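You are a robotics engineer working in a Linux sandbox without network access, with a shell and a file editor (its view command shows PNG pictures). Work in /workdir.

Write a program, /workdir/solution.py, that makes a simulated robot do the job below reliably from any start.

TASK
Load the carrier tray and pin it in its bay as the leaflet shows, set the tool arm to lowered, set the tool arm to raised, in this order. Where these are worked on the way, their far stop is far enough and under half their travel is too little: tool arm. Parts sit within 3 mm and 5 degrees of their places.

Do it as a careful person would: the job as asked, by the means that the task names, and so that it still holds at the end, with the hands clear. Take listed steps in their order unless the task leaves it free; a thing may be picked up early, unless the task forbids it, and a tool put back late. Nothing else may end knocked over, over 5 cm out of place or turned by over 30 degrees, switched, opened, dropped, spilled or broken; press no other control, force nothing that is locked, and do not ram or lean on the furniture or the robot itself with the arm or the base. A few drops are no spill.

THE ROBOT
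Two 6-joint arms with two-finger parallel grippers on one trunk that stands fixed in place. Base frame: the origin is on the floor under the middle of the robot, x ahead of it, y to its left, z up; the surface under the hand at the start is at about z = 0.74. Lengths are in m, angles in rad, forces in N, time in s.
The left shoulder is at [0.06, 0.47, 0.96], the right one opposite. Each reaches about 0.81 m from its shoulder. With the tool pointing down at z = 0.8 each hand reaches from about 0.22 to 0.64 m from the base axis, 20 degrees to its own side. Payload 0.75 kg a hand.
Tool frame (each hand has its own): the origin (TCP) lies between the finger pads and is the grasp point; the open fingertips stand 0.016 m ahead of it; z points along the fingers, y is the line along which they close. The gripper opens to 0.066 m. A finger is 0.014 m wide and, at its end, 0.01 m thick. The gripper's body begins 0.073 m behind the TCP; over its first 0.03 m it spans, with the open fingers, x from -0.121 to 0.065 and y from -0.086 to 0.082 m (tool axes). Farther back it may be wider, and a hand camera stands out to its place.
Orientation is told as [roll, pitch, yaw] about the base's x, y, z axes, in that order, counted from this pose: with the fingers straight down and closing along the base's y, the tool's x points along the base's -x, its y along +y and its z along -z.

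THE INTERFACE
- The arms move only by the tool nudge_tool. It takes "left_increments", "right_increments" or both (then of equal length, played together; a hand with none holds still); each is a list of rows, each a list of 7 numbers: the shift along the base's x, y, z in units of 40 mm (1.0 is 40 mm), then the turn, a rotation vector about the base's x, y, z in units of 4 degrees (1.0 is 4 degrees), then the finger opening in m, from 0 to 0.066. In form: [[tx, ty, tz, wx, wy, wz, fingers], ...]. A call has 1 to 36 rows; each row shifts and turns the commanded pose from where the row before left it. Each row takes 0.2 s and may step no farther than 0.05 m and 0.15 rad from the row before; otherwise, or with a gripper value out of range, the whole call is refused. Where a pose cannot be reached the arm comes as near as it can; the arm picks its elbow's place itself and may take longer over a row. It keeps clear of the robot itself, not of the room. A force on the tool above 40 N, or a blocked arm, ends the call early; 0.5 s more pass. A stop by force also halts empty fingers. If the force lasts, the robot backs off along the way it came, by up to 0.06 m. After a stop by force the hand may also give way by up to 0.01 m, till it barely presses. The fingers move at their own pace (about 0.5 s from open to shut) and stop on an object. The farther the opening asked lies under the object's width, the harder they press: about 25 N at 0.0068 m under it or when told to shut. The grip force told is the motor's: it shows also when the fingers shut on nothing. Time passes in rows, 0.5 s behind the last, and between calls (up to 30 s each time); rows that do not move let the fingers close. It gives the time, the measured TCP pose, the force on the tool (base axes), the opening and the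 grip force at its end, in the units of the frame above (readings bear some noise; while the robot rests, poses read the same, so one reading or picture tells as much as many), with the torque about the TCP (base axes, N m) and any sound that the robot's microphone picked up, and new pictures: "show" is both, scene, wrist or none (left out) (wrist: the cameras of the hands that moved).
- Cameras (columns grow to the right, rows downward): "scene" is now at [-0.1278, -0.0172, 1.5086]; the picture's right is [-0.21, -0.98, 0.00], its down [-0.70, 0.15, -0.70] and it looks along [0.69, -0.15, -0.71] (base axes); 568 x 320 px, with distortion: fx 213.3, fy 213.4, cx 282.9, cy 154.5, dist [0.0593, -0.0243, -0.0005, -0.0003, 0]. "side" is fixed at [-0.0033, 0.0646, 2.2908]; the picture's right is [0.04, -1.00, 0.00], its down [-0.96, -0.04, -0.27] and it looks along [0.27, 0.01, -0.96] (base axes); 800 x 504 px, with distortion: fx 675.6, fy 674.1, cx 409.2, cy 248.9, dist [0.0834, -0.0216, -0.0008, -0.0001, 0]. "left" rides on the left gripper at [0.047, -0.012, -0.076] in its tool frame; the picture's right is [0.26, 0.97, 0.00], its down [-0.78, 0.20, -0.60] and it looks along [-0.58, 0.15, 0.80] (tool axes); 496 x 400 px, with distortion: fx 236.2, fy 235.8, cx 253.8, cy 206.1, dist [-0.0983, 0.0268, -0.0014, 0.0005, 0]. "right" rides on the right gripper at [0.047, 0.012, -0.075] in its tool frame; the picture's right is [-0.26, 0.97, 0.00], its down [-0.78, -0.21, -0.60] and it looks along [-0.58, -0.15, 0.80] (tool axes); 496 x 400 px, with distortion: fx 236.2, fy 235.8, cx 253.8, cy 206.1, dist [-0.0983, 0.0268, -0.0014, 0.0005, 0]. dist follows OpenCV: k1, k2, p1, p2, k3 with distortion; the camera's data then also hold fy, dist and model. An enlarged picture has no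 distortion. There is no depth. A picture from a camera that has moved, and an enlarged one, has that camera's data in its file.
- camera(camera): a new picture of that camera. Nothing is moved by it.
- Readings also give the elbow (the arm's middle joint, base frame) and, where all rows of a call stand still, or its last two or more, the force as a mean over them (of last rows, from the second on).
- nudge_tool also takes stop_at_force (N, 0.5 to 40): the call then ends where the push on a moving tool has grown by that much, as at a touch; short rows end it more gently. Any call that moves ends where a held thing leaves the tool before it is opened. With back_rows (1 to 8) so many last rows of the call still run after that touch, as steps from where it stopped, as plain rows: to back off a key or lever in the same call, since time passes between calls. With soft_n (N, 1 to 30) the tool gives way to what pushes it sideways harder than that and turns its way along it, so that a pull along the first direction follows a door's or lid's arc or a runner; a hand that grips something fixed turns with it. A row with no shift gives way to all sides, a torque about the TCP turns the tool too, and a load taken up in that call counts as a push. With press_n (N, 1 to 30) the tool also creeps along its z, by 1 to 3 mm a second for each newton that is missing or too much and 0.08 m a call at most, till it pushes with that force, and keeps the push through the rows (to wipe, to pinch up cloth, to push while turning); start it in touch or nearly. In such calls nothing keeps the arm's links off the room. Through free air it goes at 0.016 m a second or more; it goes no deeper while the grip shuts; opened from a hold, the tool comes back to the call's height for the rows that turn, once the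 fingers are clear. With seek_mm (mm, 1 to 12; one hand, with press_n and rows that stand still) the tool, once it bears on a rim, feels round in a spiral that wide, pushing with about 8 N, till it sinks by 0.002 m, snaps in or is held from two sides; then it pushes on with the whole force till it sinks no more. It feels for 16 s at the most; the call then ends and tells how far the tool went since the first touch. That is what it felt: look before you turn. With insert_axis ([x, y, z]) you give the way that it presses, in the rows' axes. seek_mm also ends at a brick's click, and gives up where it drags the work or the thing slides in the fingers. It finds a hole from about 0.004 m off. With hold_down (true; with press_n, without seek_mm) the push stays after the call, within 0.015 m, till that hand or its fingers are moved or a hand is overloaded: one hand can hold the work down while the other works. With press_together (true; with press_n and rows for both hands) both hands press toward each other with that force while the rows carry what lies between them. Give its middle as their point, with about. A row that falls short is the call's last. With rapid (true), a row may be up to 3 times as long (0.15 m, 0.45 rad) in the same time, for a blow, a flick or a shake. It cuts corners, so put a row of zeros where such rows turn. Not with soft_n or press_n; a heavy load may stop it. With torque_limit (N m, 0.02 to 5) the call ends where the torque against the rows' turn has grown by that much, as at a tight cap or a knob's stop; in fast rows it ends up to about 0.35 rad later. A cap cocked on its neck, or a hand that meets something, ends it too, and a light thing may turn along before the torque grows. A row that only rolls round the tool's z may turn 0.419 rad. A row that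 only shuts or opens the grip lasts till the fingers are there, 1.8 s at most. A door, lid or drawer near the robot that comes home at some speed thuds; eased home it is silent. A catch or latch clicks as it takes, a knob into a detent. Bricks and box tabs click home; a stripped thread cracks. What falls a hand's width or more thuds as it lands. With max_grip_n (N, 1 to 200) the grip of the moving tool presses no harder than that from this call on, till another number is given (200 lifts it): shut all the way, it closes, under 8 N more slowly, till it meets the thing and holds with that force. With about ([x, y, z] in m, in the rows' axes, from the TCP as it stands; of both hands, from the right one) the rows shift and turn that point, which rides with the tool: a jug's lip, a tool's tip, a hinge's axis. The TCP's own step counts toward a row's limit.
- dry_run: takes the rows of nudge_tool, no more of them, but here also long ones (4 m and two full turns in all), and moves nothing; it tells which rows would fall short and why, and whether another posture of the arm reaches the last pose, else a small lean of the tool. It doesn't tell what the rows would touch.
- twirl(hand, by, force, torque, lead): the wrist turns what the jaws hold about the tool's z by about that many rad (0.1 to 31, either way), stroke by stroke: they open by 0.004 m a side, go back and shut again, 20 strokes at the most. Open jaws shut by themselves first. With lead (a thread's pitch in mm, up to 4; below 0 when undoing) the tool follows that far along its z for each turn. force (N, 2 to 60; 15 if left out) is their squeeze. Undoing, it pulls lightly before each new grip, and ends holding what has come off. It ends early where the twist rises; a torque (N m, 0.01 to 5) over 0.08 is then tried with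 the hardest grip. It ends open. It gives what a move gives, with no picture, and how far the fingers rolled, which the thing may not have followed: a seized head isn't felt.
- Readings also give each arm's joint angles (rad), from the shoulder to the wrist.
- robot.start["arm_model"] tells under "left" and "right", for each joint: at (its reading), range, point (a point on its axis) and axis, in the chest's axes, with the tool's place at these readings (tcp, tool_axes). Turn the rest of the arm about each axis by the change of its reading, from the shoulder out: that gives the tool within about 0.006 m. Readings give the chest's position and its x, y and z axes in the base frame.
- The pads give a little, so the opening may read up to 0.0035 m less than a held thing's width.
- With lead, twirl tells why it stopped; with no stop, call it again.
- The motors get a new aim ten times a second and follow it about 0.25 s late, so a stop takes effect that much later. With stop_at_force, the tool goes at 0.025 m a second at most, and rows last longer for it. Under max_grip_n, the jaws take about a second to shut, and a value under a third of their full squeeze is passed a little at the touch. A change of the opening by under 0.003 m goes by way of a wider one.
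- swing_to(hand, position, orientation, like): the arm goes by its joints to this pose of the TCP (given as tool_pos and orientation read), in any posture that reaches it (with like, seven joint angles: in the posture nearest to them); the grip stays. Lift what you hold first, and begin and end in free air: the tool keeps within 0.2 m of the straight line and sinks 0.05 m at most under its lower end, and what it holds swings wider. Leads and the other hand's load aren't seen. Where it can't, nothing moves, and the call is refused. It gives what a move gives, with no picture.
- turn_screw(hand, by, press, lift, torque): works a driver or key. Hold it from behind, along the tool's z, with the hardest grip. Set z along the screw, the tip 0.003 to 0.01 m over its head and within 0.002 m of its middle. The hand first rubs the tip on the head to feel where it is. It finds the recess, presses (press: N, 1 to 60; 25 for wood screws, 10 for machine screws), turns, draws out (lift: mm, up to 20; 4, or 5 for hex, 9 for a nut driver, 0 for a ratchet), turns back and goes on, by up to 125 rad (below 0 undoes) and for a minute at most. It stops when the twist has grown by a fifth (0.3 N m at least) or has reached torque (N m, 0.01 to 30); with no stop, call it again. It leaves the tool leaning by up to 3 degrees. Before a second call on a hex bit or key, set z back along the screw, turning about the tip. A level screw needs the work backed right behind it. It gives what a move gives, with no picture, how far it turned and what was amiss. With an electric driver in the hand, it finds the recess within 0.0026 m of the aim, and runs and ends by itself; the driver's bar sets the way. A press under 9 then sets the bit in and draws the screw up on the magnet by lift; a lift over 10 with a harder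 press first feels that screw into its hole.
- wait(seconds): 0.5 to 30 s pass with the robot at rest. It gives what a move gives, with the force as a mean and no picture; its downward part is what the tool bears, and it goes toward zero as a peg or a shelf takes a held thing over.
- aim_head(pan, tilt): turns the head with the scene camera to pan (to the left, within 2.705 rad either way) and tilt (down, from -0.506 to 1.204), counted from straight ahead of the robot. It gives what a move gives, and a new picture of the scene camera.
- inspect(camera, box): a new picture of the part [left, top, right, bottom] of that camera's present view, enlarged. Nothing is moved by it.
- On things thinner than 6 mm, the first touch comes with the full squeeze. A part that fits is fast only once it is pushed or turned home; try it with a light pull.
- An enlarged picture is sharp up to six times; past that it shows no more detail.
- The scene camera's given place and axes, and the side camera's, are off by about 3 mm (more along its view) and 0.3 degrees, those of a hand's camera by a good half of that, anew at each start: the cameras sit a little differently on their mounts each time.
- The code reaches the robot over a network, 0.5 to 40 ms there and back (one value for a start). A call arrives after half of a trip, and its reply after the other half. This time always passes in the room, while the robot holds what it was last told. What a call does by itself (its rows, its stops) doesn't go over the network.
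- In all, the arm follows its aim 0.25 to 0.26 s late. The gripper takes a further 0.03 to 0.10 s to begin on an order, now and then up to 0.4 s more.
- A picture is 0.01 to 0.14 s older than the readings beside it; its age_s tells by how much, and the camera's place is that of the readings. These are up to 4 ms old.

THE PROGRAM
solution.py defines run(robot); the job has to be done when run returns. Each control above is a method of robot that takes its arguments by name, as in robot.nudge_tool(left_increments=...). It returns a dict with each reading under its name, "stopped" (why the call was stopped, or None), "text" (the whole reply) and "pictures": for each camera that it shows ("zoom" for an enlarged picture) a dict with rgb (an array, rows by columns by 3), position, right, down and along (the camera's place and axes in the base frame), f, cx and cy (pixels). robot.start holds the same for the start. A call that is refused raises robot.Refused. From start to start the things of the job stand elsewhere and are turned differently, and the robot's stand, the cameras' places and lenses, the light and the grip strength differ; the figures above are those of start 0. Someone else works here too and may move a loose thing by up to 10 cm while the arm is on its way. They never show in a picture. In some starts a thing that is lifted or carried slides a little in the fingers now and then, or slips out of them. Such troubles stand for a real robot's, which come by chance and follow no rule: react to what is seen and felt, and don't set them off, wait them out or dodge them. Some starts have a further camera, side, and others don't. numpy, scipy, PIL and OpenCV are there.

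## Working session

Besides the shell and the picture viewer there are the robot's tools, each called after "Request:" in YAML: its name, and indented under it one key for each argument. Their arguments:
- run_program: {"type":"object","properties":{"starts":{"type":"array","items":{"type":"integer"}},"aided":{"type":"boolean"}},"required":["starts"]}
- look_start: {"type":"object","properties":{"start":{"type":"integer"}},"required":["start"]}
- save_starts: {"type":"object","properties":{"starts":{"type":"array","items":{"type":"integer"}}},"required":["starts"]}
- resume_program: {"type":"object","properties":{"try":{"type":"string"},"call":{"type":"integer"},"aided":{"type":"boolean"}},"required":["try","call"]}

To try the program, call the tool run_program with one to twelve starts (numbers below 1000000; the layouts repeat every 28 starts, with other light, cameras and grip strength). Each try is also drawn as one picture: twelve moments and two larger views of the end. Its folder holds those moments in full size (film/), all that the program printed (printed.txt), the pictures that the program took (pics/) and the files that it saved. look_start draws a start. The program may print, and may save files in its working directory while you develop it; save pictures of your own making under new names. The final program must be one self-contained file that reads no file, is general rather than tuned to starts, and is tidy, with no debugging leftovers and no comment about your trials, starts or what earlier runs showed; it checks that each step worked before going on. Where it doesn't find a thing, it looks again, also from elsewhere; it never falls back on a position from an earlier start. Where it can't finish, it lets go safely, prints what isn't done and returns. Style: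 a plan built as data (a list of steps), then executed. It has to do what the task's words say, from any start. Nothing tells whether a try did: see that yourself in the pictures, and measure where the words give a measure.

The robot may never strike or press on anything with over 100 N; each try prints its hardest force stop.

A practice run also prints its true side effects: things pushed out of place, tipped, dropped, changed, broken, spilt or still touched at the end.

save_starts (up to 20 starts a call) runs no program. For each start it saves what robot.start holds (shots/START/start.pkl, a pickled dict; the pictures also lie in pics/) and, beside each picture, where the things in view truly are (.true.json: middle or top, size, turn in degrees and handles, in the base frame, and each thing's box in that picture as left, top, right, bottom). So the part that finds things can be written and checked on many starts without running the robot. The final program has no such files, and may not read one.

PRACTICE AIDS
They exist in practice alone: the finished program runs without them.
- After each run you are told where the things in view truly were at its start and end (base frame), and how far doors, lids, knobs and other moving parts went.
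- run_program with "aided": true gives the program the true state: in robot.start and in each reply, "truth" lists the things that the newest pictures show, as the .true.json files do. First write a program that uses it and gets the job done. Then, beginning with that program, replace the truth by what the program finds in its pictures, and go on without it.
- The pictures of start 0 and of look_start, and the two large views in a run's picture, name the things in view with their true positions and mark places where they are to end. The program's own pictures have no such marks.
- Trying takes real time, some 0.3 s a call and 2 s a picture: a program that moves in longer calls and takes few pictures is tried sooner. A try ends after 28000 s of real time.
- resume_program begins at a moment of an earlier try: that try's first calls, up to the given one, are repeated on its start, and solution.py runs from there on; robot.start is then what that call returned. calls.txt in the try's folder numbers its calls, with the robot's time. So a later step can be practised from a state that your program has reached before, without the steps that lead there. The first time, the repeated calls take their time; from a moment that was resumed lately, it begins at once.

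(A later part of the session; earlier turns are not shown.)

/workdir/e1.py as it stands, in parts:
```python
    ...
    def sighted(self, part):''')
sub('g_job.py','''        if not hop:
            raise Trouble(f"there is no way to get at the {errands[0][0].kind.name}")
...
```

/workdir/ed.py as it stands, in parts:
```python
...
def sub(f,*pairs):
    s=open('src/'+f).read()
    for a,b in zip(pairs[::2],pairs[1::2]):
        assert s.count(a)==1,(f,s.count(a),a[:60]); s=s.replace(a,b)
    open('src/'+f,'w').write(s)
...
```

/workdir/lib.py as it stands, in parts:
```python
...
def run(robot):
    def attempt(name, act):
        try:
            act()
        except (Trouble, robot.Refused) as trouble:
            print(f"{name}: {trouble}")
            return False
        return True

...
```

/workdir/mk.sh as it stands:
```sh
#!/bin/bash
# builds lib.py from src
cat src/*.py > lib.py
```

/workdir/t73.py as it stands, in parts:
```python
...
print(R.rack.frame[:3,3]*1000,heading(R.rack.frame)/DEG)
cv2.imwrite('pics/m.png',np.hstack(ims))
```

```bash
cd /workdir && python3 - <<'E'
from ed import *
sub('g_job.py','except (Trouble, robot.Refused) as trouble:','except (Trouble, robot.Refused, ValueError) as trouble:')
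E
./mk.sh; grep -n "while" lib.py | grep -v '"""' | grep -v "#" ; python3 -m pyflakes lib.py 2>&1 | head; sed -n 30,96p src/a_head.py; sed -n 75,201p src/b_shapes.py; awk 'length>130' lib.py | wc -l; grep -n -i -E "truth|debug|start [0-9]|trial|open\(" lib.py
```

```text
430:        while len(found) < count and merits.max() > 0.2:
python3.13: No module named pyflakes
def turn_of(matrix):
    return Rotation.from_matrix(matrix[:3, :3]).as_rotvec()


def pose(position=(0, 0, 0), rotation=np.eye(3)):
    out = np.zeros(np.broadcast_shapes(np.shape(position)[:-1], np.shape(rotation)[:-2]) + (4, 4))
    out[..., :3, :3], out[..., :3, 3], out[..., 3, 3] = rotation, position, 1
    return out


def shift(x=0.0, y=0.0, z=0.0):
    return pose((x, y, z))


def spin(axis, angles):
    return pose(rotation=turn(np.multiply.outer(angles, axis)))


def motion(vector):
    return pose(vector[:3], turn(vector[3:]))


def inverse(frame):
    return pose(-frame[:3, :3].T @ frame[:3, 3], frame[:3, :3].T)


def carry(frame, points):
    return np.asarray(points) @ frame[:3, :3].T + frame[:3, 3]


def unit(vectors):
    return vectors / (np.linalg.norm(vectors, axis=-1, keepdims=True) + 1e-12)


def heading(frame):
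    return np.arctan2(frame[1, 0], frame[0, 0])


def lean(frame):
    return np.arccos(np.clip(frame[2, 2], -1, 1))


def apart(a, b, point=(0, 0, 0)):
    """How far a point of a thing moves between two of its poses, and the angle between them."""
    return np.linalg.norm(carry(a, point) - carry(b, point)), np.linalg.norm(turn_of(inverse(a) @ b))


def between(a, b, share):
    return pose(a[:3, 3] + share * (b[:3, 3] - a[:3, 3]), turn(share * turn_of(b @ inverse(a))) @ a[:3, :3])


def corners(low, high):
    return np.array(list(itertools.product(*zip(low, high))), float)


def grid(xs, ys, step, z=0.0):
    return np.array(list(itertools.product(np.arange(*xs, step), np.arange(*ys, step), [z])))


def level_axes(sideways):
    """Three directions as columns: level across this direction, along it, and upward."""
    across = unit(np.cross(sideways, EZ))
    return np.c_[across, sideways, np.cross(across, sideways)]


def levelled(frame, z):
    return shift(*frame[:2, 3], z) @ spin(EZ, heading(frame))
            if upright:
                self.edge(ring[0][k], ring[1][k], kind, unit(side + sides[k - 1]), (side, sides[k - 1]), 1)
        body = np.vstack(ring)
        self.hide(body - inset * np.sign(body - body.mean(0)))

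    def hide(self, points):
        self.solids.append(Solid(np.asarray(points) * MM))

    def outline(self, eye):
        """The edge points that an eye sees, with each one's direction, outward direction and kind."""
        points, along, out, first, second = self.table[:, :15].reshape(-1, 5, 3).transpose(1, 0, 2)
        shown, radius, swell, kind = self.table[:, 15:].T
        sight = unit(eye - points)
        across = np.cross(along, sight)
        keep = ((first * sight).sum(1) > 0).astype(int) + ((second * sight).sum(1) > 0) == shown
        keep &= np.linalg.norm(across, axis=1) > 0.2
        across = unit(across) * radius[:, None]
        points, out = points + across + np.outer(swell * np.sign(across[:, 0]), EX), out + unit(across)
        keep[keep] = ~hidden(self.solids, points[keep], eye)
        return points[keep], along[keep], out[keep], kind[keep].astype(int)


def oblong(x0, x1, y0, y1):
    return [(x0, y0), (x1, y0), (x1, y1), (x0, y1)]


def circle(radius, x=0.0, y=0.0, count=20):
    return [(x + radius * np.cos(a), y + radius * np.sin(a)) for a in np.arange(count) * 2 * np.pi / count]


def closed(loop, z):
    return [(x, y, z) for x, y in list(loop) + [loop[0]]]


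def coil_shape(colour, spacing):
    """A coil stands on its bar, which lies along x and bears three posts, with the ring over the +x end."""
    pitch, post, tip = 19.6, 1.2, 41.1                      # the posts' spacing, radius and height
    height, bend, wire, straight = 53.0, 6.05, 2.4, 5.85    # the ring's middle, its radii and half its straight sides
    swell = 0.85
    shape, fine = Shape((8, 0, 30), spacing), spacing < 3
    shape.prism(oblong(-23, 23, -3.95, 3.95), 0, 11.7, DARK, ANY if fine else None)
    for x in (-pitch, 0, pitch):
        shape.tube([(x, 0, 14.7), (x, 0, 26)], post, ANY)
    for x in (-pitch, 0):
        shape.tube([(x, 0, 35), (x, 0, tip)], post, ANY)
        if fine:
            shape.ball((x, 0, 30.4), 2.55, ANY)
            shape.rim(closed(circle(post, x, count=6), tip), ANY)
    arc = [(bend * np.cos(a), bend * np.sin(a) + straight) for a in np.linspace(0, np.pi, 9)]
    loop = arc + [(-y, -z) for y, z in arc]
    path = np.array([(pitch, y, height + z) for y, z in loop + loop[:1]])
    shape.tube(path, wire, colour, swell)
    for a, b in ((0, 3), (3, 5), (5, 8), (8, 9), (9, 12), (12, 14), (14, 17), (17, 18)):
        shape.hide((path[[a, b], None] + (wire - 0.5 + swell * EX) * DIRECTIONS).reshape(-1, 3))
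    return shape


def pin_shape(spacing):
    """The pin stands on its tip."""
    shaft, head, crown = 3.9, 9.9, 8.3          # radii
    neck, shoulder, top = 19.5, 39.2, 41.0      # heights
    shape = Shape((0, 0, 26), spacing)
    shape.tube([(0, 0, 3), (0, 0, neck - 1)], shaft, ANY)
    shape.tube([(0, 0, neck + 1), (0, 0, shoulder - 1)], head, RED)
    shape.prism(circle(head), neck + 0.3, shoulder, RED, upright=False)
    shape.prism(circle(crown, count=14), shoulder - 3, top, RED, upright=False)
    shape.hide([(x, y, z) for z in (0.5, neck + 3) for x, y in circle(shaft - 0.5, count=8)])
    shape.hide([(x, y, z) for radius, z in ((head - 0.3, shoulder), (crown - 0.3, top - 0.2)) for x, y in circle(radius)])
    return shape


POCKETS = [(x, y) for y in (22.1, -22.1) for x in (-60.9, 0, 60.9)]     # far row first, from the left


def tray_shape(spacing):
    """The tray's origin is under the middle of its body; the tongue points along -y."""
    shape = Shape((0, -20, 15), spacing)
    shape.prism(oblong(-98.3, 98.3, -46.2, 46.2), 1, 24, CREAM, BRIGHT, inset=1.5, foot=ANY)
    shape.prism(oblong(-18, 18, -160, -44), 1, 9.7, CREAM, BRIGHT, upright=False, foot=ANY)
    shape.prism(oblong(-8.3, 8.3, -111.4, -82.6), 9.7, 35, DARK)
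    shape.rim(closed(circle(4.5, 0, -141.6, 12), 9.7), DARK)
    for x, y in POCKETS:
        shape.rim(closed(oblong(x - 24, x + 24, y - 4.55, y + 4.55), 22.85), DARK)
    return shape


def bay_shape(spacing):
    """The bay's origin is on the bench under the middle of the tray's body when home; its axes are the tray's."""
    plate, top = 10, 23     # heights
    guide = [(106.5, -80), (113, -80), (113, 57), (99.5, 57), (99.5, -50)]
    shape = Shape((0, -90, 10), spacing)
    shape.prism(oblong(-119, 119, -248, 62), 0, plate, ANY, BRIGHT, upright=False)
    shape.rim(closed(circle(4.6, 0, -142, 10), plate), DARK)
    for loop in (guide, [(-x, y) for x, y in guide[::-1]], oblong(-101.5, 101.5, 47, 57)):
        shape.prism(loop, plate, top, DARK)
    return shape


def head_shape(spacing):
    """The tool arm's head with its handle, in the bay's axes, when raised."""
    reach, half, height, radius = 169.5, 28.6, 198, 6.8     # of the handle
    shape = Shape((60, 0, height), spacing)
    shape.prism(oblong(-72, 102, -36, 36), 191, 202.5, ANY)
    shape.tube([(reach, 8 - half, height), (reach, half - 8, height)], radius, DARK)
    for y in (-half, half):
        shape.tube([(106, y, height), (reach - 8, y, height)], radius, DARK)
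    return shape


def leaflet_shape(spacing):
    """The printed face of the leaflet with its drawing of the tray, from the middle of its lower edge."""
    tongue = closed(oblong(-88.8, -46.5, 15.6, 107.2), 0)
    shape = Shape((-40, 150, 0), spacing)
    shape.rim(closed(oblong(-210, 210, 0, 306), 0), ANY)
    for path in (closed(oblong(-185.6, 54.6, 107.2, 228), 0), tongue[:3], tongue[3:]):
        shape.rim(path, CREAM)
    shape.rim(closed(oblong(-77.8, -57.5, 56.8, 89.5), 0), DARK)
    return shape


def rack_shape(spacing):
    """The empty rack beside the bay, from under its middle."""
    shape = Shape((0, 0, 20), spacing)
    shape.prism(oblong(-70, 70, -67.8, 67.8), 0, 20, ANY, BRIGHT)
    for x, y in itertools.product((-36, 36), (-48, 0, 48)):
        shape.rim(closed(oblong(x - 24.1, x + 24.1, y - 4.4, y + 4.4), 20), DARK)
    return shape
0
```

```bash
cd /workdir && pkill -f t74.py; ./mk.sh && cp lib.py solution.py && cp solution.py final_v1.py && timeout 60 python3 -c "import solution; print('ok')" && md5sum solution.py
```

```text
ok
3f4d4f40cb6c86d151b4065039c86c65  solution.py
```

Request:
run_program:
  starts: [242,244,245,248,249,250,224,225,228,229]

```text
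start 242: the program ran to its end; ended at 1635 s after 519 calls; force stops 0; side effects: none; picture: runs/032_start242/film.png
truly, at the start (base frame, m): carrier tray middle [0.38, 0.305, 0.758], turned 159.0 degrees; sample coil middle [0.537, -0.043, 0.783], turned 62.0 degrees; sample coil middle [0.355, 0.003, 0.783], turned 1.0 degrees; sample coil middle [0.524, -0.211, 0.773], turned 11.0 degrees; sample coil middle [0.235, -0.185, 0.773], turned -116.0 degrees; sample coil middle [0.517, -0.378, 0.773], turned 93.0 degrees; sample coil middle [0.26, -0.278, 0.773], turned 50.0 degrees; index pin middle [0.244, 0.039, 0.76], turned -47.0 degrees; tool arm middle [0.505, -0.021, 0.981], slid to 0.0 (shut 0.0, open 0.08); fourth feeler middle [0.483, 0.042, 0.913], slid to -0.0 (shut 0.0, open 0.007); fifth feeler middle [0.483, -0.019, 0.913], slid to -0.0 (shut 0.0, open 0.007)
truly, at the end (base frame, m): carrier tray middle [0.448, 0.0, 0.768], turned -90.0 degrees; sample coil middle [0.527, 0.063, 0.795], turned -90.0 degrees; sample coil middle [0.528, 0.0, 0.795], turned -90.0 degrees; sample coil middle [0.483, 0.062, 0.795], turned -90.0 degrees; sample coil middle [0.527, -0.061, 0.795], turned -90.0 degrees; sample coil middle [0.484, 0.001, 0.795], turned -90.0 degrees; sample coil middle [0.483, -0.06, 0.795], turned -90.0 degrees; index pin middle [0.363, 0.0, 0.761], turned 163.0 degrees; tool arm middle [0.505, -0.021, 0.981], slid to 0.0 (shut 0.0, open 0.08)
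truly, parts that move: tool arm slides from 0 (shut) to 80 (open) mm: 0 at the start, 0 to 80 on the way, 0 at the end; fourth feeler slides from 0 (shut) to 7 (open) mm: -0 at the start, -0 to 3.2 on the way, -0 at the end; fifth feeler slides from 0 (shut) to 7 (open) mm: -0 at the start, -0 to 3.2 on the way, -0 at the end; sixth feeler slides from 0 (shut) to 7 (open) mm: -0 at the start, -0 to 3.2 on the way, -0 at the end; second feeler slides from 0 (shut) to 7 (open) mm: -0 at the start, -0 to -0 on the way, -0 at the end; first feeler slides from 0 (shut) to 7 (open) mm: -0 at the start, -0 to -0 on the way, -0 at the end; third feeler slides from 0 (shut) to 7 (open) mm: -0 at the start, -0 to 3.2 on the way, -0 at the end
load coil 6: the red coil isn't where it was
load coil 6: there is no way to get at the red coil

start 244: the program ran to its end; ended at 1196 s after 468 calls; force stops 0; side effects: none; picture: runs/032_start244/film.png
truly, at the start (base frame, m): carrier tray middle [0.438, 0.342, 0.758], turned 162.0 degrees; sample coil middle [0.344, -0.123, 0.773], turned 161.0 degrees; sample coil middle [0.494, -0.11, 0.773], turned -10.0 degrees; sample coil middle [0.281, -0.121, 0.773], turned -106.0 degrees; sample coil middle [0.511, -0.006, 0.783], turned 119.0 degrees; sample coil middle [0.414, 0.022, 0.783], turned 10.0 degrees; sample coil middle [0.49, 0.091, 0.783], turned -27.0 degrees; index pin middle [0.599, 0.225, 0.76], turned 150.0 degrees; tool arm middle [0.555, 0.029, 0.981], slid to 0.0 (shut 0.0, open 0.08); fourth feeler middle [0.533, 0.091, 0.913], slid to -0.0 (shut 0.0, open 0.007); fifth feeler middle [0.533, 0.03, 0.913], slid to -0.0 (shut 0.0, open 0.007)
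truly, at the end (base frame, m): carrier tray middle [0.498, 0.05, 0.768], turned -90.0 degrees; sample coil middle [0.578, 0.111, 0.801], turned -91.0 degrees; sample coil middle [0.577, 0.051, 0.795], turned -90.0 degrees; sample coil middle [0.577, -0.011, 0.795], turned -90.0 degrees; sample coil middle [0.534, 0.107, 0.801], turned -90.0 degrees; sample coil middle [0.533, 0.051, 0.795], turned -90.0 degrees; sample coil middle [0.533, -0.011, 0.795], turned -90.0 degrees; index pin middle [0.413, 0.05, 0.761], turned -149.0 degrees; tool arm middle [0.555, 0.029, 0.981], slid to -0.0 (shut 0.0, open 0.08)
truly, parts that move: tool arm slides from 0 (shut) to 80 (open) mm: 0 at the start, 0 to 80 on the way, -0 at the end; fourth feeler slides from 0 (shut) to 7 (open) mm: -0 at the start, -0 to -0 on the way, -0 at the end; fifth feeler slides from 0 (shut) to 7 (open) mm: -0 at the start, -0 to 3.2 on the way, -0 at the end; first feeler slides from 0 (shut) to 7 (open) mm: -0 at the start, -0 to -0 on the way, -0 at the end; second feeler slides from 0 (shut) to 7 (open) mm: -0 at the start, -0 to 3.2 on the way, -0 at the end; sixth feeler slides from 0 (shut) to 7 (open) mm: -0 at the start, -0 to 3.2 on the way, -0 at the end; third feeler slides from 0 (shut) to 7 (open) mm: -0 at the start, -0 to 3.2 on the way, -0 at the end
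bring the tray to the bay: the left arm was stopped: stopped in row 9 (left hand): the held thing left the tool; the commanded pose is now the measured one

start 245: the program ran to its end; ended at 1533 s after 481 calls; force stops 0; side effects: none; picture: runs/032_start245/film.png
truly, at the start (base frame, m): carrier tray middle [0.455, 0.363, 0.758], turned 38.0 degrees; sample coil middle [0.571, 0.034, 0.783], turned -15.0 degrees; sample coil middle [0.575, -0.271, 0.773], turned 15.0 degrees; sample coil middle [0.487, 0.083, 0.783], turned 77.0 degrees; sample coil middle [0.394, 0.084, 0.783], turned 156.0 degrees; sample coil middle [0.478, -0.333, 0.773], turned 164.0 degrees; sample coil middle [0.419, -0.118, 0.773], turned -30.0 degrees; index pin middle [0.332, -0.106, 0.76], turned 76.0 degrees; tool arm middle [0.555, 0.029, 0.981], slid to 0.0 (shut 0.0, open 0.08); sixth feeler middle [0.533, -0.03, 0.913], slid to -0.0 (shut 0.0, open 0.007); fifth feeler middle [0.533, 0.031, 0.913], slid to -0.0 (shut 0.0, open 0.007)
truly, at the end (base frame, m): carrier tray middle [0.498, 0.05, 0.768], turned -90.0 degrees; sample coil middle [0.533, 0.049, 0.795], turned -91.0 degrees; sample coil middle [0.533, -0.01, 0.795], turned -91.0 degrees; sample coil middle [0.577, -0.011, 0.795], turned -90.0 degrees; sample coil middle [0.534, 0.111, 0.795], turned -90.0 degrees; sample coil middle [0.578, 0.109, 0.795], turned -90.0 degrees; sample coil middle [0.577, 0.048, 0.795], turned -90.0 degrees; index pin middle [0.414, 0.05, 0.761], turned 164.0 degrees; tool arm middle [0.555, 0.029, 0.981], slid to 0.0 (shut 0.0, open 0.08)
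truly, parts that move: tool arm slides from 0 (shut) to 80 (open) mm: 0 at the start, 0 to 80 on the way, 0 at the end; sixth feeler slides from 0 (shut) to 7 (open) mm: -0 at the start, -0 to 3.2 on the way, -0 at the end; fifth feeler slides from 0 (shut) to 7 (open) mm: -0 at the start, -0 to 3.2 on the way, -0 at the end; fourth feeler slides from 0 (shut) to 7 (open) mm: -0 at the start, -0 to 3.2 on the way, -0 at the end; first feeler slides from 0 (shut) to 7 (open) mm: -0 at the start, -0 to 3.2 on the way, -0 at the end; third feeler slides from 0 (shut) to 7 (open) mm: -0 at the start, -0 to 3.2 on the way, -0 at the end; second feeler slides from 0 (shut) to 7 (open) mm: -0 at the start, -0 to 3.2 on the way, -0 at the end
load coil 6: the red coil isn't where it was
clear the tray's way: there is no way to get the pin out of the tray's way

start 248: the program ran to its end; ended at 1191 s after 443 calls; force stops 0; side effects: none; picture: runs/032_start248/film.png
truly, at the start (base frame, m): carrier tray middle [0.403, 0.338, 0.758], turned -112.0 degrees; sample coil middle [0.358, -0.147, 0.773], turned 42.0 degrees; sample coil middle [0.523, -0.24, 0.773], turned 82.0 degrees; sample coil middle [0.34, -0.024, 0.783], turned -25.0 degrees; sample coil middle [0.418, 0.021, 0.783], turned 30.0 degrees; sample coil middle [0.563, -0.146, 0.773], turned -154.0 degrees; sample coil middle [0.27, -0.379, 0.773], turned 36.0 degrees; index pin middle [0.256, 0.034, 0.76], turned 62.0 degrees; tool arm middle [0.505, -0.021, 0.981], slid to 0.0 (shut 0.0, open 0.08); fourth feeler middle [0.483, 0.042, 0.913], slid to -0.0 (shut 0.0, open 0.007); fifth feeler middle [0.483, -0.019, 0.913], slid to -0.0 (shut 0.0, open 0.007); sixth feeler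 middle [0.483, -0.08, 0.913], slid to -0.0 (shut 0.0, open 0.007)
truly, at the end (base frame, m): carrier tray middle [0.448, -0.001, 0.768], turned -90.0 degrees; sample coil middle [0.483, -0.001, 0.795], turned -90.0 degrees; sample coil middle [0.483, -0.062, 0.795], turned -90.0 degrees; sample coil middle [0.527, -0.06, 0.795], turned -90.0 degrees; sample coil middle [0.483, 0.062, 0.795], turned -90.0 degrees; sample coil middle [0.527, 0.061, 0.795], turned -90.0 degrees; sample coil middle [0.527, 0.001, 0.795], turned -91.0 degrees; index pin middle [0.363, 0.0, 0.761], turned -56.0 degrees; tool arm middle [0.505, -0.021, 0.981], slid to 0.0 (shut 0.0, open 0.08)
truly, parts that move: tool arm slides from 0 (shut) to 80 (open) mm: 0 at the start, 0 to 80 on the way, 0 at the end; fourth feeler slides from 0 (shut) to 7 (open) mm: -0 at the start, -0 to 3.2 on the way, -0 at the end; fifth feeler slides from 0 (shut) to 7 (open) mm: -0 at the start, -0 to 3.2 on the way, -0 at the end; sixth feeler slides from 0 (shut) to 7 (open) mm: -0 at the start, -0 to 3.2 on the way, -0 at the end; first feeler slides from 0 (shut) to 7 (open) mm: -0 at the start, -0 to -0 on the way, -0 at the end; third feeler slides from 0 (shut) to 7 (open) mm: -0 at the start, -0 to 3.2 on the way, -0 at the end; second feeler slides from 0 (shut) to 7 (open) mm: -0 at the start, -0 to 3.2 on the way, -0 at the end

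start 249: the program ran to its end; ended at 1222 s after 461 calls; force stops 0; side effects: none; picture: runs/032_start249/film.png
truly, at the start (base frame, m): carrier tray middle [0.489, 0.37, 0.758], turned 112.0 degrees; sample coil middle [0.622, -0.283, 0.773], turned 76.0 degrees; sample coil middle [0.45, -0.009, 0.783], turned 151.0 degrees; sample coil middle [0.534, -0.125, 0.773], turned -176.0 degrees; sample coil middle [0.319, -0.11, 0.773], turned 110.0 degrees; sample coil middle [0.509, -0.026, 0.783], turned -56.0 degrees; sample coil middle [0.417, -0.366, 0.773], turned 1.0 degrees; index pin middle [0.3, 0.106, 0.76], turned 95.0 degrees; tool arm middle [0.555, 0.029, 0.981], slid to 0.0 (shut 0.0, open 0.08); sixth feeler middle [0.533, -0.03, 0.913], slid to -0.0 (shut 0.0, open 0.007); fourth feeler middle [0.533, 0.092, 0.913], slid to -0.0 (shut 0.0, open 0.007); fifth feeler middle [0.533, 0.031, 0.913], slid to -0.0 (shut 0.0, open 0.007)
truly, at the end (base frame, m): carrier tray middle [0.499, 0.049, 0.768], turned -90.0 degrees; sample coil middle [0.534, 0.05, 0.795], turned -90.0 degrees; sample coil middle [0.533, -0.011, 0.795], turned -90.0 degrees; sample coil middle [0.578, -0.011, 0.795], turned -90.0 degrees; sample coil middle [0.534, 0.111, 0.795], turned -90.0 degrees; sample coil middle [0.578, 0.11, 0.795], turned -90.0 degrees; sample coil middle [0.578, 0.049, 0.795], turned -90.0 degrees; index pin middle [0.413, 0.049, 0.761], turned 22.0 degrees; tool arm middle [0.555, 0.029, 0.981], slid to 0.0 (shut 0.0, open 0.08)
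truly, parts that move: tool arm slides from 0 (shut) to 80 (open) mm: 0 at the start, 0 to 80 on the way, 0 at the end; sixth feeler slides from 0 (shut) to 7 (open) mm: -0 at the start, -0 to 3.2 on the way, -0 at the end; fourth feeler slides from 0 (shut) to 7 (open) mm: -0 at the start, -0 to 3.2 on the way, -0 at the end; fifth feeler slides from 0 (shut) to 7 (open) mm: -0 at the start, -0 to 3.2 on the way, -0 at the end; first feeler slides from 0 (shut) to 7 (open) mm: -0 at the start, -0 to -0 on the way, -0 at the end; third feeler slides from 0 (shut) to 7 (open) mm: -0 at the start, -0 to -0 on the way, -0 at the end; second feeler slides from 0 (shut) to 7 (open) mm: -0 at the start, -0 to -0 on the way, -0 at the end

start 250: the program ran to its end; ended at 1085 s after 396 calls; force stops 0; side effects: none; picture: runs/032_start250/film.png
truly, at the start (base frame, m): carrier tray middle [0.372, 0.296, 0.758], turned 165.0 degrees; sample coil middle [0.274, 0.104, 0.783], turned 128.0 degrees; sample coil middle [0.42, -0.112, 0.783], turned 100.0 degrees; sample coil middle [0.252, -0.184, 0.773], turned -84.0 degrees; sample coil middle [0.45, 0.043, 0.783], turned 49.0 degrees; sample coil middle [0.467, -0.305, 0.773], turned -48.0 degrees; sample coil middle [0.558, -0.161, 0.773], turned -18.0 degrees; index pin middle [0.576, 0.168, 0.76], turned -85.0 degrees; tool arm middle [0.505, -0.021, 0.981], slid to 0.0 (shut 0.0, open 0.08); fourth feeler middle [0.483, 0.042, 0.913], slid to -0.0 (shut 0.0, open 0.007)
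truly, at the end (base frame, m): carrier tray middle [0.448, 0.001, 0.768], turned -90.0 degrees; sample coil middle [0.527, 0.063, 0.795], turned -90.0 degrees; sample coil middle [0.527, 0.001, 0.795], turned -91.0 degrees; sample coil middle [0.527, -0.061, 0.795], turned -90.0 degrees; sample coil middle [0.484, 0.063, 0.795], turned -90.0 degrees; sample coil middle [0.483, 0.001, 0.795], turned -90.0 degrees; sample coil middle [0.483, -0.059, 0.795], turned -90.0 degrees; index pin middle [0.363, 0.001, 0.761], turned -28.0 degrees; tool arm middle [0.505, -0.021, 0.981], slid to 0.0 (shut 0.0, open 0.08)
truly, parts that move: tool arm slides from 0 (shut) to 80 (open) mm: 0 at the start, 0 to 80 on the way, 0 at the end; fourth feeler slides from 0 (shut) to 7 (open) mm: -0 at the start, -0 to 3.2 on the way, -0 at the end; sixth feeler slides from 0 (shut) to 7 (open) mm: -0 at the start, -0 to 3.2 on the way, -0 at the end; fifth feeler slides from 0 (shut) to 7 (open) mm: -0 at the start, -0 to 3.2 on the way, -0 at the end; second feeler slides from 0 (shut) to 7 (open) mm: -0 at the start, -0 to 3.2 on the way, -0 at the end; third feeler slides from 0 (shut) to 7 (open) mm: -0 at the start, -0 to 3.2 on the way, -0 at the end; first feeler slides from 0 (shut) to 7 (open) mm: -0 at the start, -0 to 3.2 on the way, -0 at the end

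start 224: the program ran to its end; ended at 1077 s after 392 calls; force stops 0; side effects: none; picture: runs/032_start224/film.png
truly, at the start (base frame, m): carrier tray middle [0.461, 0.252, 0.758], turned 53.0 degrees; sample coil middle [0.231, -0.066, 0.773], turned -58.0 degrees; sample coil middle [0.468, -0.073, 0.783], turned -144.0 degrees; sample coil middle [0.447, -0.013, 0.783], turned -119.0 degrees; sample coil middle [0.353, 0.065, 0.783], turned -164.0 degrees; sample coil middle [0.35, -0.423, 0.773], turned -104.0 degrees; sample coil middle [0.36, -0.013, 0.783], turned 82.0 degrees; index pin middle [0.282, 0.123, 0.76], turned -147.0 degrees; tool arm middle [0.505, -0.021, 0.981], slid to 0.0 (shut 0.0, open 0.08); fourth feeler middle [0.483, 0.041, 0.913], slid to -0.0 (shut 0.0, open 0.007)
truly, at the end (base frame, m): carrier tray middle [0.448, -0.001, 0.768], turned -90.0 degrees; sample coil middle [0.527, 0.059, 0.795], turned -90.0 degrees; sample coil middle [0.528, -0.002, 0.795], turned -90.0 degrees; sample coil middle [0.484, 0.06, 0.795], turned -90.0 degrees; sample coil middle [0.527, -0.061, 0.795], turned -90.0 degrees; sample coil middle [0.484, -0.001, 0.795], turned -90.0 degrees; sample coil middle [0.483, -0.063, 0.795], turned -90.0 degrees; index pin middle [0.363, 0.0, 0.761], turned 122.0 degrees; tool arm middle [0.505, -0.021, 0.981], slid to 0.0 (shut 0.0, open 0.08)
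truly, parts that move: tool arm slides from 0 (shut) to 80 (open) mm: 0 at the start, 0 to 80 on the way, 0 at the end; fourth feeler slides from 0 (shut) to 7 (open) mm: -0 at the start, -0 to 3.2 on the way, -0 at the end; first feeler slides from 0 (shut) to 7 (open) mm: -0 at the start, -0 to -0 on the way, -0 at the end; sixth feeler slides from 0 (shut) to 7 (open) mm: -0 at the start, -0 to 3.2 on the way, -0 at the end; fifth feeler slides from 0 (shut) to 7 (open) mm: -0 at the start, -0 to 3.2 on the way, -0 at the end; second feeler slides from 0 (shut) to 7 (open) mm: -0 at the start, -0 to 3.2 on the way, -0 at the end; third feeler slides from 0 (shut) to 7 (open) mm: -0 at the start, -0 to 3.2 on the way, -0 at the end

start 225: the program ran to its end; ended at 1192 s after 430 calls; force stops 0; side effects: none; picture: runs/032_start225/film.png
truly, at the start (base frame, m): carrier tray middle [0.462, 0.179, 0.758], turned -166.0 degrees; sample coil middle [0.323, -0.13, 0.783], turned -129.0 degrees; sample coil middle [0.259, -0.201, 0.783], turned 50.0 degrees; sample coil middle [0.283, -0.266, 0.773], turned 6.0 degrees; sample coil middle [0.487, -0.425, 0.773], turned 37.0 degrees; sample coil middle [0.46, -0.268, 0.773], turned -14.0 degrees; sample coil middle [0.539, -0.297, 0.773], turned -93.0 degrees; index pin middle [0.268, 0.025, 0.76], turned 126.0 degrees; tool arm middle [0.505, -0.121, 0.981], slid to 0.0 (shut 0.0, open 0.08); fourth feeler middle [0.483, -0.058, 0.913], slid to -0.0 (shut 0.0, open 0.007); sixth feeler middle [0.483, -0.18, 0.913], slid to -0.0 (shut 0.0, open 0.007)
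truly, at the end (base frame, m): carrier tray middle [0.448, -0.1, 0.768], turned -90.0 degrees; sample coil middle [0.527, -0.038, 0.795], turned -89.0 degrees; sample coil middle [0.484, -0.161, 0.795], turned -90.0 degrees; sample coil middle [0.483, -0.038, 0.795], turned -90.0 degrees; sample coil middle [0.528, -0.161, 0.795], turned -90.0 degrees; sample coil middle [0.484, -0.099, 0.795], turned -90.0 degrees; sample coil middle [0.527, -0.1, 0.795], turned -90.0 degrees; index pin middle [0.364, -0.1, 0.761], turned 11.0 degrees; tool arm middle [0.505, -0.121, 0.981], slid to -0.0 (shut 0.0, open 0.08)
truly, parts that move: tool arm slides from 0 (shut) to 80 (open) mm: 0 at the start, 0 to 80 on the way, -0 at the end; fourth feeler slides from 0 (shut) to 7 (open) mm: -0 at the start, -0 to 3.2 on the way, -0 at the end; sixth feeler slides from 0 (shut) to 7 (open) mm: -0 at the start, -0 to 3.2 on the way, -0 at the end; fifth feeler slides from 0 (shut) to 7 (open) mm: -0 at the start, -0 to 3.2 on the way, -0 at the end; first feeler slides from 0 (shut) to 7 (open) mm: -0 at the start, -0 to -0 on the way, -0 at the end; second feeler slides from 0 (shut) to 7 (open) mm: -0 at the start, -0 to 3.2 on the way, -0 at the end; third feeler slides from 0 (shut) to 7 (open) mm: -0 at the start, -0 to 3.2 on the way, -0 at the end

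start 228: the program ran to its end; ended at 1000 s after 373 calls; force stops 0; side effects: none; picture: runs/032_start228/film.png
truly, at the start (base frame, m): carrier tray middle [0.457, 0.352, 0.758], turned -18.0 degrees; sample coil middle [0.614, -0.196, 0.773], turned -124.0 degrees; sample coil middle [0.315, -0.105, 0.773], turned 1.0 degrees; sample coil middle [0.362, 0.029, 0.783], turned -42.0 degrees; sample coil middle [0.464, 0.069, 0.783], turned -104.0 degrees; sample coil middle [0.527, -0.193, 0.773], turned 99.0 degrees; sample coil middle [0.434, -0.008, 0.783], turned -28.0 degrees; index pin middle [0.418, -0.082, 0.76], turned -125.0 degrees; tool arm middle [0.555, 0.029, 0.981], slid to 0.0 (shut 0.0, open 0.08); sixth feeler middle [0.533, -0.03, 0.913], slid to -0.0 (shut 0.0, open 0.007); fifth feeler middle [0.533, 0.031, 0.913], slid to -0.0 (shut 0.0, open 0.007); fourth feeler middle [0.533, 0.092, 0.913], slid to -0.0 (shut 0.0, open 0.007)
truly, at the end (base frame, m): carrier tray middle [0.499, 0.049, 0.768], turned -90.0 degrees; sample coil middle [0.533, 0.049, 0.795], turned -90.0 degrees; sample coil middle [0.534, -0.01, 0.795], turned -90.0 degrees; sample coil middle [0.577, -0.011, 0.795], turned -90.0 degrees; sample coil middle [0.534, 0.11, 0.795], turned -90.0 degrees; sample coil middle [0.578, 0.109, 0.795], turned -90.0 degrees; sample coil middle [0.578, 0.048, 0.795], turned -90.0 degrees; index pin middle [0.414, 0.05, 0.761], turned 161.0 degrees; tool arm middle [0.555, 0.029, 0.981], slid to -0.0 (shut 0.0, open 0.08)
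truly, parts that move: tool arm slides from 0 (shut) to 80 (open) mm: 0 at the start, 0 to 80 on the way, -0 at the end; sixth feeler slides from 0 (shut) to 7 (open) mm: -0 at the start, -0 to 3.2 on the way, -0 at the end; fifth feeler slides from 0 (shut) to 7 (open) mm: -0 at the start, -0 to 3.2 on the way, -0 at the end; fourth feeler slides from 0 (shut) to 7 (open) mm: -0 at the start, -0 to 3.2 on the way, -0 at the end; first feeler slides from 0 (shut) to 7 (open) mm: -0 at the start, -0 to -0 on the way, -0 at the end; third feeler slides from 0 (shut) to 7 (open) mm: -0 at the start, -0 to -0 on the way, -0 at the end; second feeler slides from 0 (shut) to 7 (open) mm: -0 at the start, -0 to -0 on the way, -0 at the end

start 229: the program ran to its end; ended at 1039 s after 378 calls; force stops 0; side effects: none; picture: runs/032_start229/film.png
truly, at the start (base frame, m): carrier tray middle [0.454, 0.314, 0.758], turned -78.0 degrees; sample coil middle [0.49, -0.279, 0.773], turned 157.0 degrees; sample coil middle [0.344, -0.146, 0.773], turned -116.0 degrees; sample coil middle [0.43, 0.045, 0.783], turned -168.0 degrees; sample coil middle [0.333, 0.02, 0.783], turned -173.0 degrees; sample coil middle [0.412, -0.051, 0.783], turned 123.0 degrees; sample coil middle [0.46, -0.176, 0.773], turned -43.0 degrees; index pin middle [0.387, 0.163, 0.76], turned 41.0 degrees; tool arm middle [0.505, -0.021, 0.981], slid to 0.0 (shut 0.0, open 0.08); fourth feeler middle [0.483, 0.041, 0.913], slid to -0.0 (shut 0.0, open 0.007); fifth feeler middle [0.483, -0.02, 0.913], slid to -0.0 (shut 0.0, open 0.007)
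truly, at the end (base frame, m): carrier tray middle [0.448, 0.0, 0.768], turned -90.0 degrees; sample coil middle [0.528, 0.059, 0.795], turned -90.0 degrees; sample coil middle [0.483, -0.062, 0.795], turned -90.0 degrees; sample coil middle [0.484, 0.06, 0.795], turned -90.0 degrees; sample coil middle [0.527, -0.062, 0.795], turned -90.0 degrees; sample coil middle [0.483, -0.001, 0.795], turned -90.0 degrees; sample coil middle [0.528, 0.0, 0.795], turned -90.0 degrees; index pin middle [0.363, 0.0, 0.761], turned -169.0 degrees; tool arm middle [0.505, -0.021, 0.981], slid to 0.0 (shut 0.0, open 0.08)
truly, parts that move: tool arm slides from 0 (shut) to 80 (open) mm: 0 at the start, 0 to 80 on the way, 0 at the end; fourth feeler slides from 0 (shut) to 7 (open) mm: -0 at the start, -0 to 3.2 on the way, -0 at the end; fifth feeler slides from 0 (shut) to 7 (open) mm: -0 at the start, -0 to 3.2 on the way, -0 at the end; sixth feeler slides from 0 (shut) to 7 (open) mm: -0 at the start, -0 to 3.2 on the way, -0 at the end; third feeler slides from 0 (shut) to 7 (open) mm: -0 at the start, -0 to 3.2 on the way, -0 at the end; second feeler slides from 0 (shut) to 7 (open) mm: -0 at the start, -0 to 3.2 on the way, -0 at the end; first feeler slides from 0 (shut) to 7 (open) mm: -0 at the start, -0 to 3.2 on the way, -0 at the end
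```

```bash
cd /workdir; ls runs/032_start244 runs/032_start244/film; ls runs/032_start244/pics | wc -l; ls runs/032_start244/pics | tail -90 | tr '\n' ' '; grep -n "" runs/032_start244/calls.txt | sed -n 335,470p | cut -c1-110 | awk '{printf "%s | ", $0} NR%3==0 {print ""}' | cut -c1-260
```

```text
runs/032_start244:
calls.txt
film
film.png
pics
printed.txt
solution.py

runs/032_start244/film:
00_0s.png
01_31s.png
02_95s.png
03_160s.png
04_225s.png
05_316s.png
06_408s.png
07_572s.png
08_795s.png
09_969s.png
10_1079s.png
11_1196s.png
310
387_zoom.json 387_zoom.png 388_zoom.json 388_zoom.png 389_zoom.json 389_zoom.png 390_zoom.json 390_zoom.png 392_left.json 392_left.png 394_left.json 394_left.png 399_left.json 399_left.png 403_left.json 403_left.png 413_scene.json 413_scene.png 414_zoom.json 414_zoom.png 415_zoom.json 415_zoom.png 416_zoom.json 416_zoom.png 417_zoom.json 417_zoom.png 418_zoom.json 418_zoom.png 420_left.json 420_left.png 422_left.json 422_left.png 425_left.json 425_left.png 427_left.json 427_left.png 429_left.json 429_left.png 431_left.json 431_left.png 438_scene.json 438_scene.png 439_zoom.json 439_zoom.png 440_zoom.json 440_zoom.png 441_zoom.json 441_zoom.png 442_zoom.json 442_zoom.png 444_left.json 444_left.png 446_zoom.json 446_zoom.png 451_left.json 451_left.png 454_left.json 454_left.png 456_zoom.json 456_zoom.png 460_zoom.json 460_zoom.png 468_zoom.json 468_zoom.png 472_zoom.json 472_zoom.png 481_zoom.json 481_zoom.png 482_zoom.json 482_zoom.png 487_right.json 487_right.png 496_zoom.json 496_zoom.png 502_zoom.json 502_zoom.png 508_scene.json 508_scene.png 509_zoom.json 509_zoom.png 510_zoom.json 510_zoom.png 511_zoom.json 511_zoom.png 512_zoom.json 512_zoom.png 513_zoom.json 513_zoom.png 514_zoom.json 514_zoom.png 335:335 902.5 s nudge_tool | 336:336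 905.5 s nudge_tool | 337:337 905.5 s camera | 
338:338 908.6 s nudge_tool | 339:339 910.9 s nudge_tool | 340:340 911.9 s wait | 
341:341 913.0 s swing_to | 342:342 918.6 s nudge_tool | 343:343 919.6 s aim_head | 
344:344 921.7 s inspect | 345:345 922.1 s inspect | 346:346 922.2 s inspect | 
347:347 922.9 s inspect | 348:348 930.7 s nudge_tool | 349:349 930.7 s camera | 
350:350 932.8 s nudge_tool | 351:351 932.8 s camera | 352:352 935.3 s nudge_tool | 
353:353 937.4 s nudge_tool | 354:354 938.8 s nudge_tool | 355:355 941.8 s nudge_tool | 
356:356 941.8 s camera | 357:357 944.6 s nudge_tool | 358:358 952.3 s nudge_tool | 
359:359 957.3 s nudge_tool | 360:360 957.3 s camera | 361:361 959.5 s nudge_tool | 
362:362 961.5 s nudge_tool | 363:363 962.9 s nudge_tool | 364:364 963.8 s nudge_tool | 
365:365 966.4 s nudge_tool | 366:366 968.7 s nudge_tool | 367:367 976.7 s nudge_tool | 
368:368 977.4 s nudge_tool | 369:369 978.5 s aim_head | 370:370 980.3 s inspect | 
371:371 980.6 s inspect | 372:372 980.7 s inspect | 373:373 981.0 s inspect | 
374:374 981.3 s inspect | 375:375 990.3 s nudge_tool | 376:376 990.3 s camera | 
377:377 992.0 s nudge_tool | 378:378 992.1 s camera | 379:379 994.2 s nudge_tool | 
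380:380 995.5 s nudge_tool | 381:381 995.6 s camera | 382:382 997.1 s nudge_tool | 
383:383 997.1 s camera | 384:384 1001.3 s nudge_tool | 385:385 1001.3 s camera | 
386:386 1005.3 s nudge_tool | 387:387 1005.3 s camera | 388:388 1007.4 s nudge_tool | 
389:389 1008.3 s nudge_tool | 390:390 1011.1 s nudge_tool | 391:391 1013.2 s nudge_tool | 
392:392 1022.0 s nudge_tool | 393:393 1022.8 s nudge_tool | 394:394 1023.8 s aim_head | 
395:395 1025.3 s inspect | 396:396 1025.6 s inspect | 397:397 1025.9 s inspect | 
398:398 1026.3 s inspect | 399:399 1034.9 s nudge_tool | 400:400 1034.9 s camera | 
401:401 1040.3 s nudge_tool | 402:402 1040.3 s inspect | 403:403 1042.7 s nudge_tool | 
404:404 1044.8 s nudge_tool | 405:405 1046.2 s nudge_tool | 406:406 1047.9 s nudge_tool | 
407:407 1048.0 s camera | 408:408 1057.2 s nudge_tool | 409:409 1059.8 s nudge_tool | 
410:410 1059.8 s camera | 411:411 1061.7 s nudge_tool | 412:412 1061.8 s inspect | 
413:413 1066.7 s nudge_tool | 414:414 1068.6 s nudge_tool | 415:415 1070.6 s nudge_tool | 
416:416 1070.7 s inspect | 417:417 1073.1 s nudge_tool | 418:418 1075.1 s nudge_tool | 
419:419 1077.0 s nudge_tool | 420:420 1079.0 s nudge_tool | 421:421 1081.0 s nudge_tool | 
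422:422 1082.1 s nudge_tool | 423:423 1082.2 s inspect | 424:424 1087.0 s nudge_tool | 
425:425 1088.9 s nudge_tool | 426:426 1090.9 s nudge_tool | 427:427 1091.0 s inspect | 
428:428 1095.8 s nudge_tool | 429:429 1098.0 s nudge_tool | 430:430 1099.9 s nudge_tool | 
431:431 1101.5 s nudge_tool | 432:432 1103.8 s nudge_tool | 433:433 1104.8 s nudge_tool | 
434:434 1107.5 s nudge_tool | 435:435 1109.9 s nudge_tool | 436:436 1109.9 s inspect | 
437:437 1110.7 s inspect | 438:438 1119.4 s nudge_tool | 439:439 1120.5 s nudge_tool | 
440:440 1128.5 s nudge_tool | 441:441 1133.5 s nudge_tool | 442:442 1133.5 s camera | 
443:443 1136.8 s nudge_tool | 444:444 1139.0 s nudge_tool | 445:445 1140.9 s nudge_tool | 
446:446 1142.3 s nudge_tool | 447:447 1145.7 s nudge_tool | 448:448 1148.8 s nudge_tool | 
449:449 1151.6 s nudge_tool | 450:450 1151.6 s inspect | 451:451 1156.2 s nudge_tool | 
452:452 1160.6 s nudge_tool | 453:453 1164.0 s nudge_tool | 454:454 1167.7 s nudge_tool | 
455:455 1171.5 s nudge_tool | 456:456 1171.5 s inspect | 457:457 1173.5 s nudge_tool | 
458:458 1176.1 s nudge_tool | 459:459 1178.4 s nudge_tool | 460:460 1186.4 s nudge_tool | 
461:461 1190.5 s nudge_tool | 462:462 1191.6 s aim_head | 463:463 1193.1 s inspect | 
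464:464 1193.4 s inspect | 465:465 1193.8 s inspect | 466:466 1194.2 s inspect | 
467:467 1194.3 s inspect | 468:468 1195.5 s inspect | 
```

View /workdir/runs/032_start244/film.png

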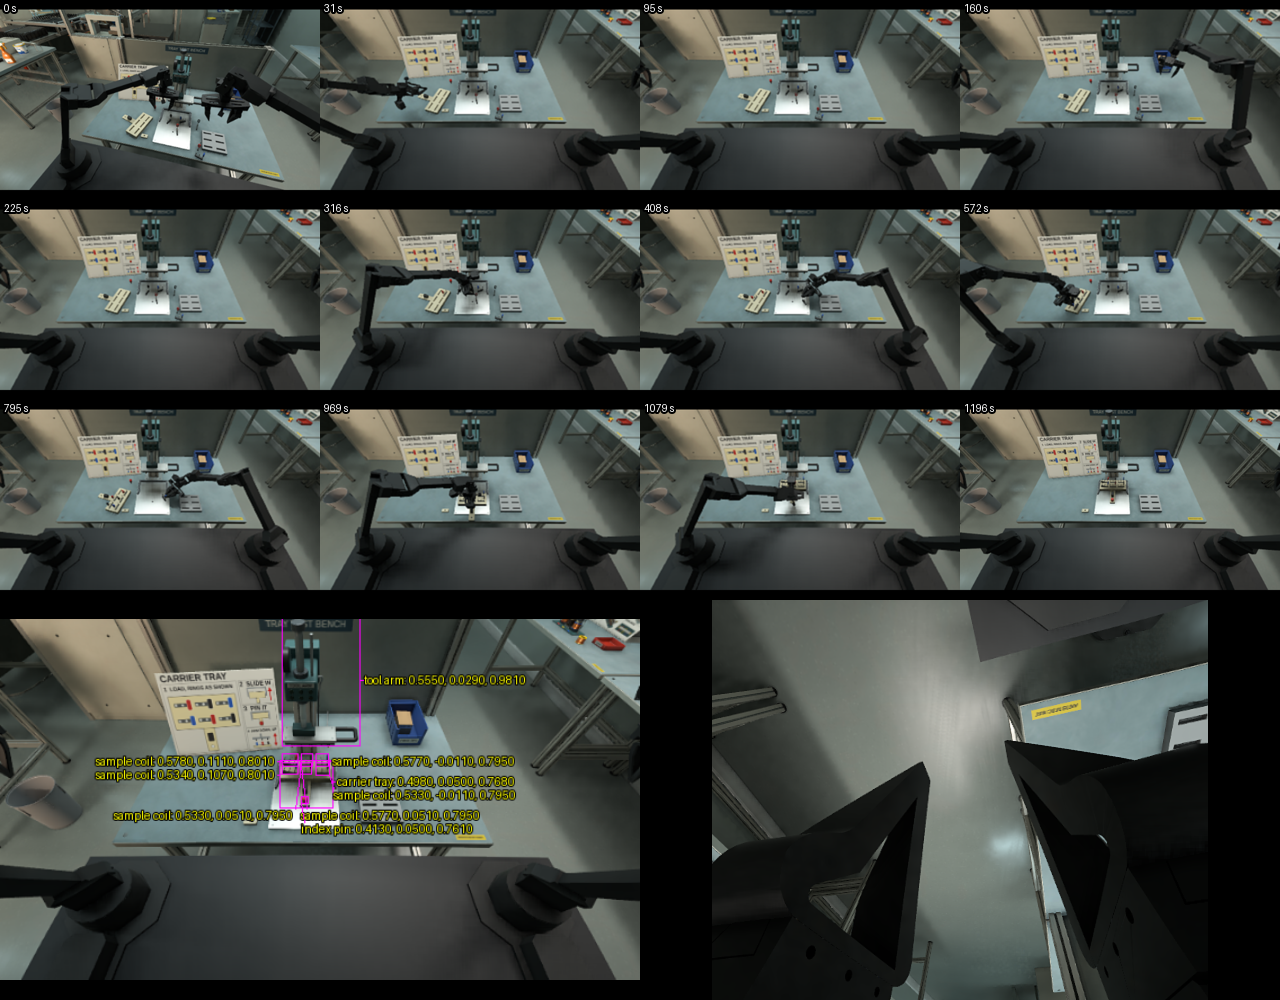

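```bash
cd /workdir && ls runs/032_start244/pics | grep png | sed -n 95,160p | tr '\n' ' '; cat > mm.py <<'E'
import sys,cv2,glob,numpy as np
d=sys.argv[1]; ids=eval(sys.argv[2]); cols=int(sys.argv[3]); W,H=(int(x) for x in (sys.argv[4] if len(sys.argv)>4 else '496x330').split('x'))
ims=[]
for i in ids:
    f=glob.glob(f'runs/{d}/pics/{i:03d}_*.png')
    if not f: continue
    im=cv2.imread(f[0]); s=min(W/im.shape[1],H/im.shape[0]); im=cv2.resize(im,None,fx=s,fy=s,interpolation=cv2.INTER_CUBIC)
    o=np.zeros((H,W,3),np.uint8); o[:im.shape[0],:im.shape[1]]=im[:H,:W]; cv2.putText(o,str(i),(3,14),0,.5,(0,255,255),1); ims.append(o)
while len(ims)%cols: ims.append(ims[0]*0)
cv2.imwrite('pics/m.png',np.vstack([np.hstack(ims[k:k+cols]) for k in range(0,len(ims),cols)]))
E
rm -f pics/m.png; python3 mm.py 032_start244 "[379,387,392,394,399,403,414,420,427,439,509,511]" 3 520x400
```

```text
317_zoom.png 321_right.png 324_right.png 335_left.png 337_zoom.png 341_left.png 345_left.png 347_zoom.png 351_zoom.png 358_zoom.png 362_zoom.png 372_zoom.png 374_left.png 376_left.png 380_left.png 386_scene.png 387_zoom.png 388_zoom.png 389_zoom.png 390_zoom.png 392_left.png 394_left.png 399_left.png 403_left.png 413_scene.png 414_zoom.png 415_zoom.png 416_zoom.png 417_zoom.png 418_zoom.png 420_left.png 422_left.png 425_left.png 427_left.png 429_left.png 431_left.png 438_scene.png 439_zoom.png 440_zoom.png 441_zoom.png 442_zoom.png 444_left.png 446_zoom.png 451_left.png 454_left.png 456_zoom.png 460_zoom.png 468_zoom.png 472_zoom.png 481_zoom.png 482_zoom.png 487_right.png 496_zoom.png 502_zoom.png 508_scene.png 509_zoom.png 510_zoom.png 511_zoom.png 512_zoom.png 513_zoom.png 514_zoom.png 
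```

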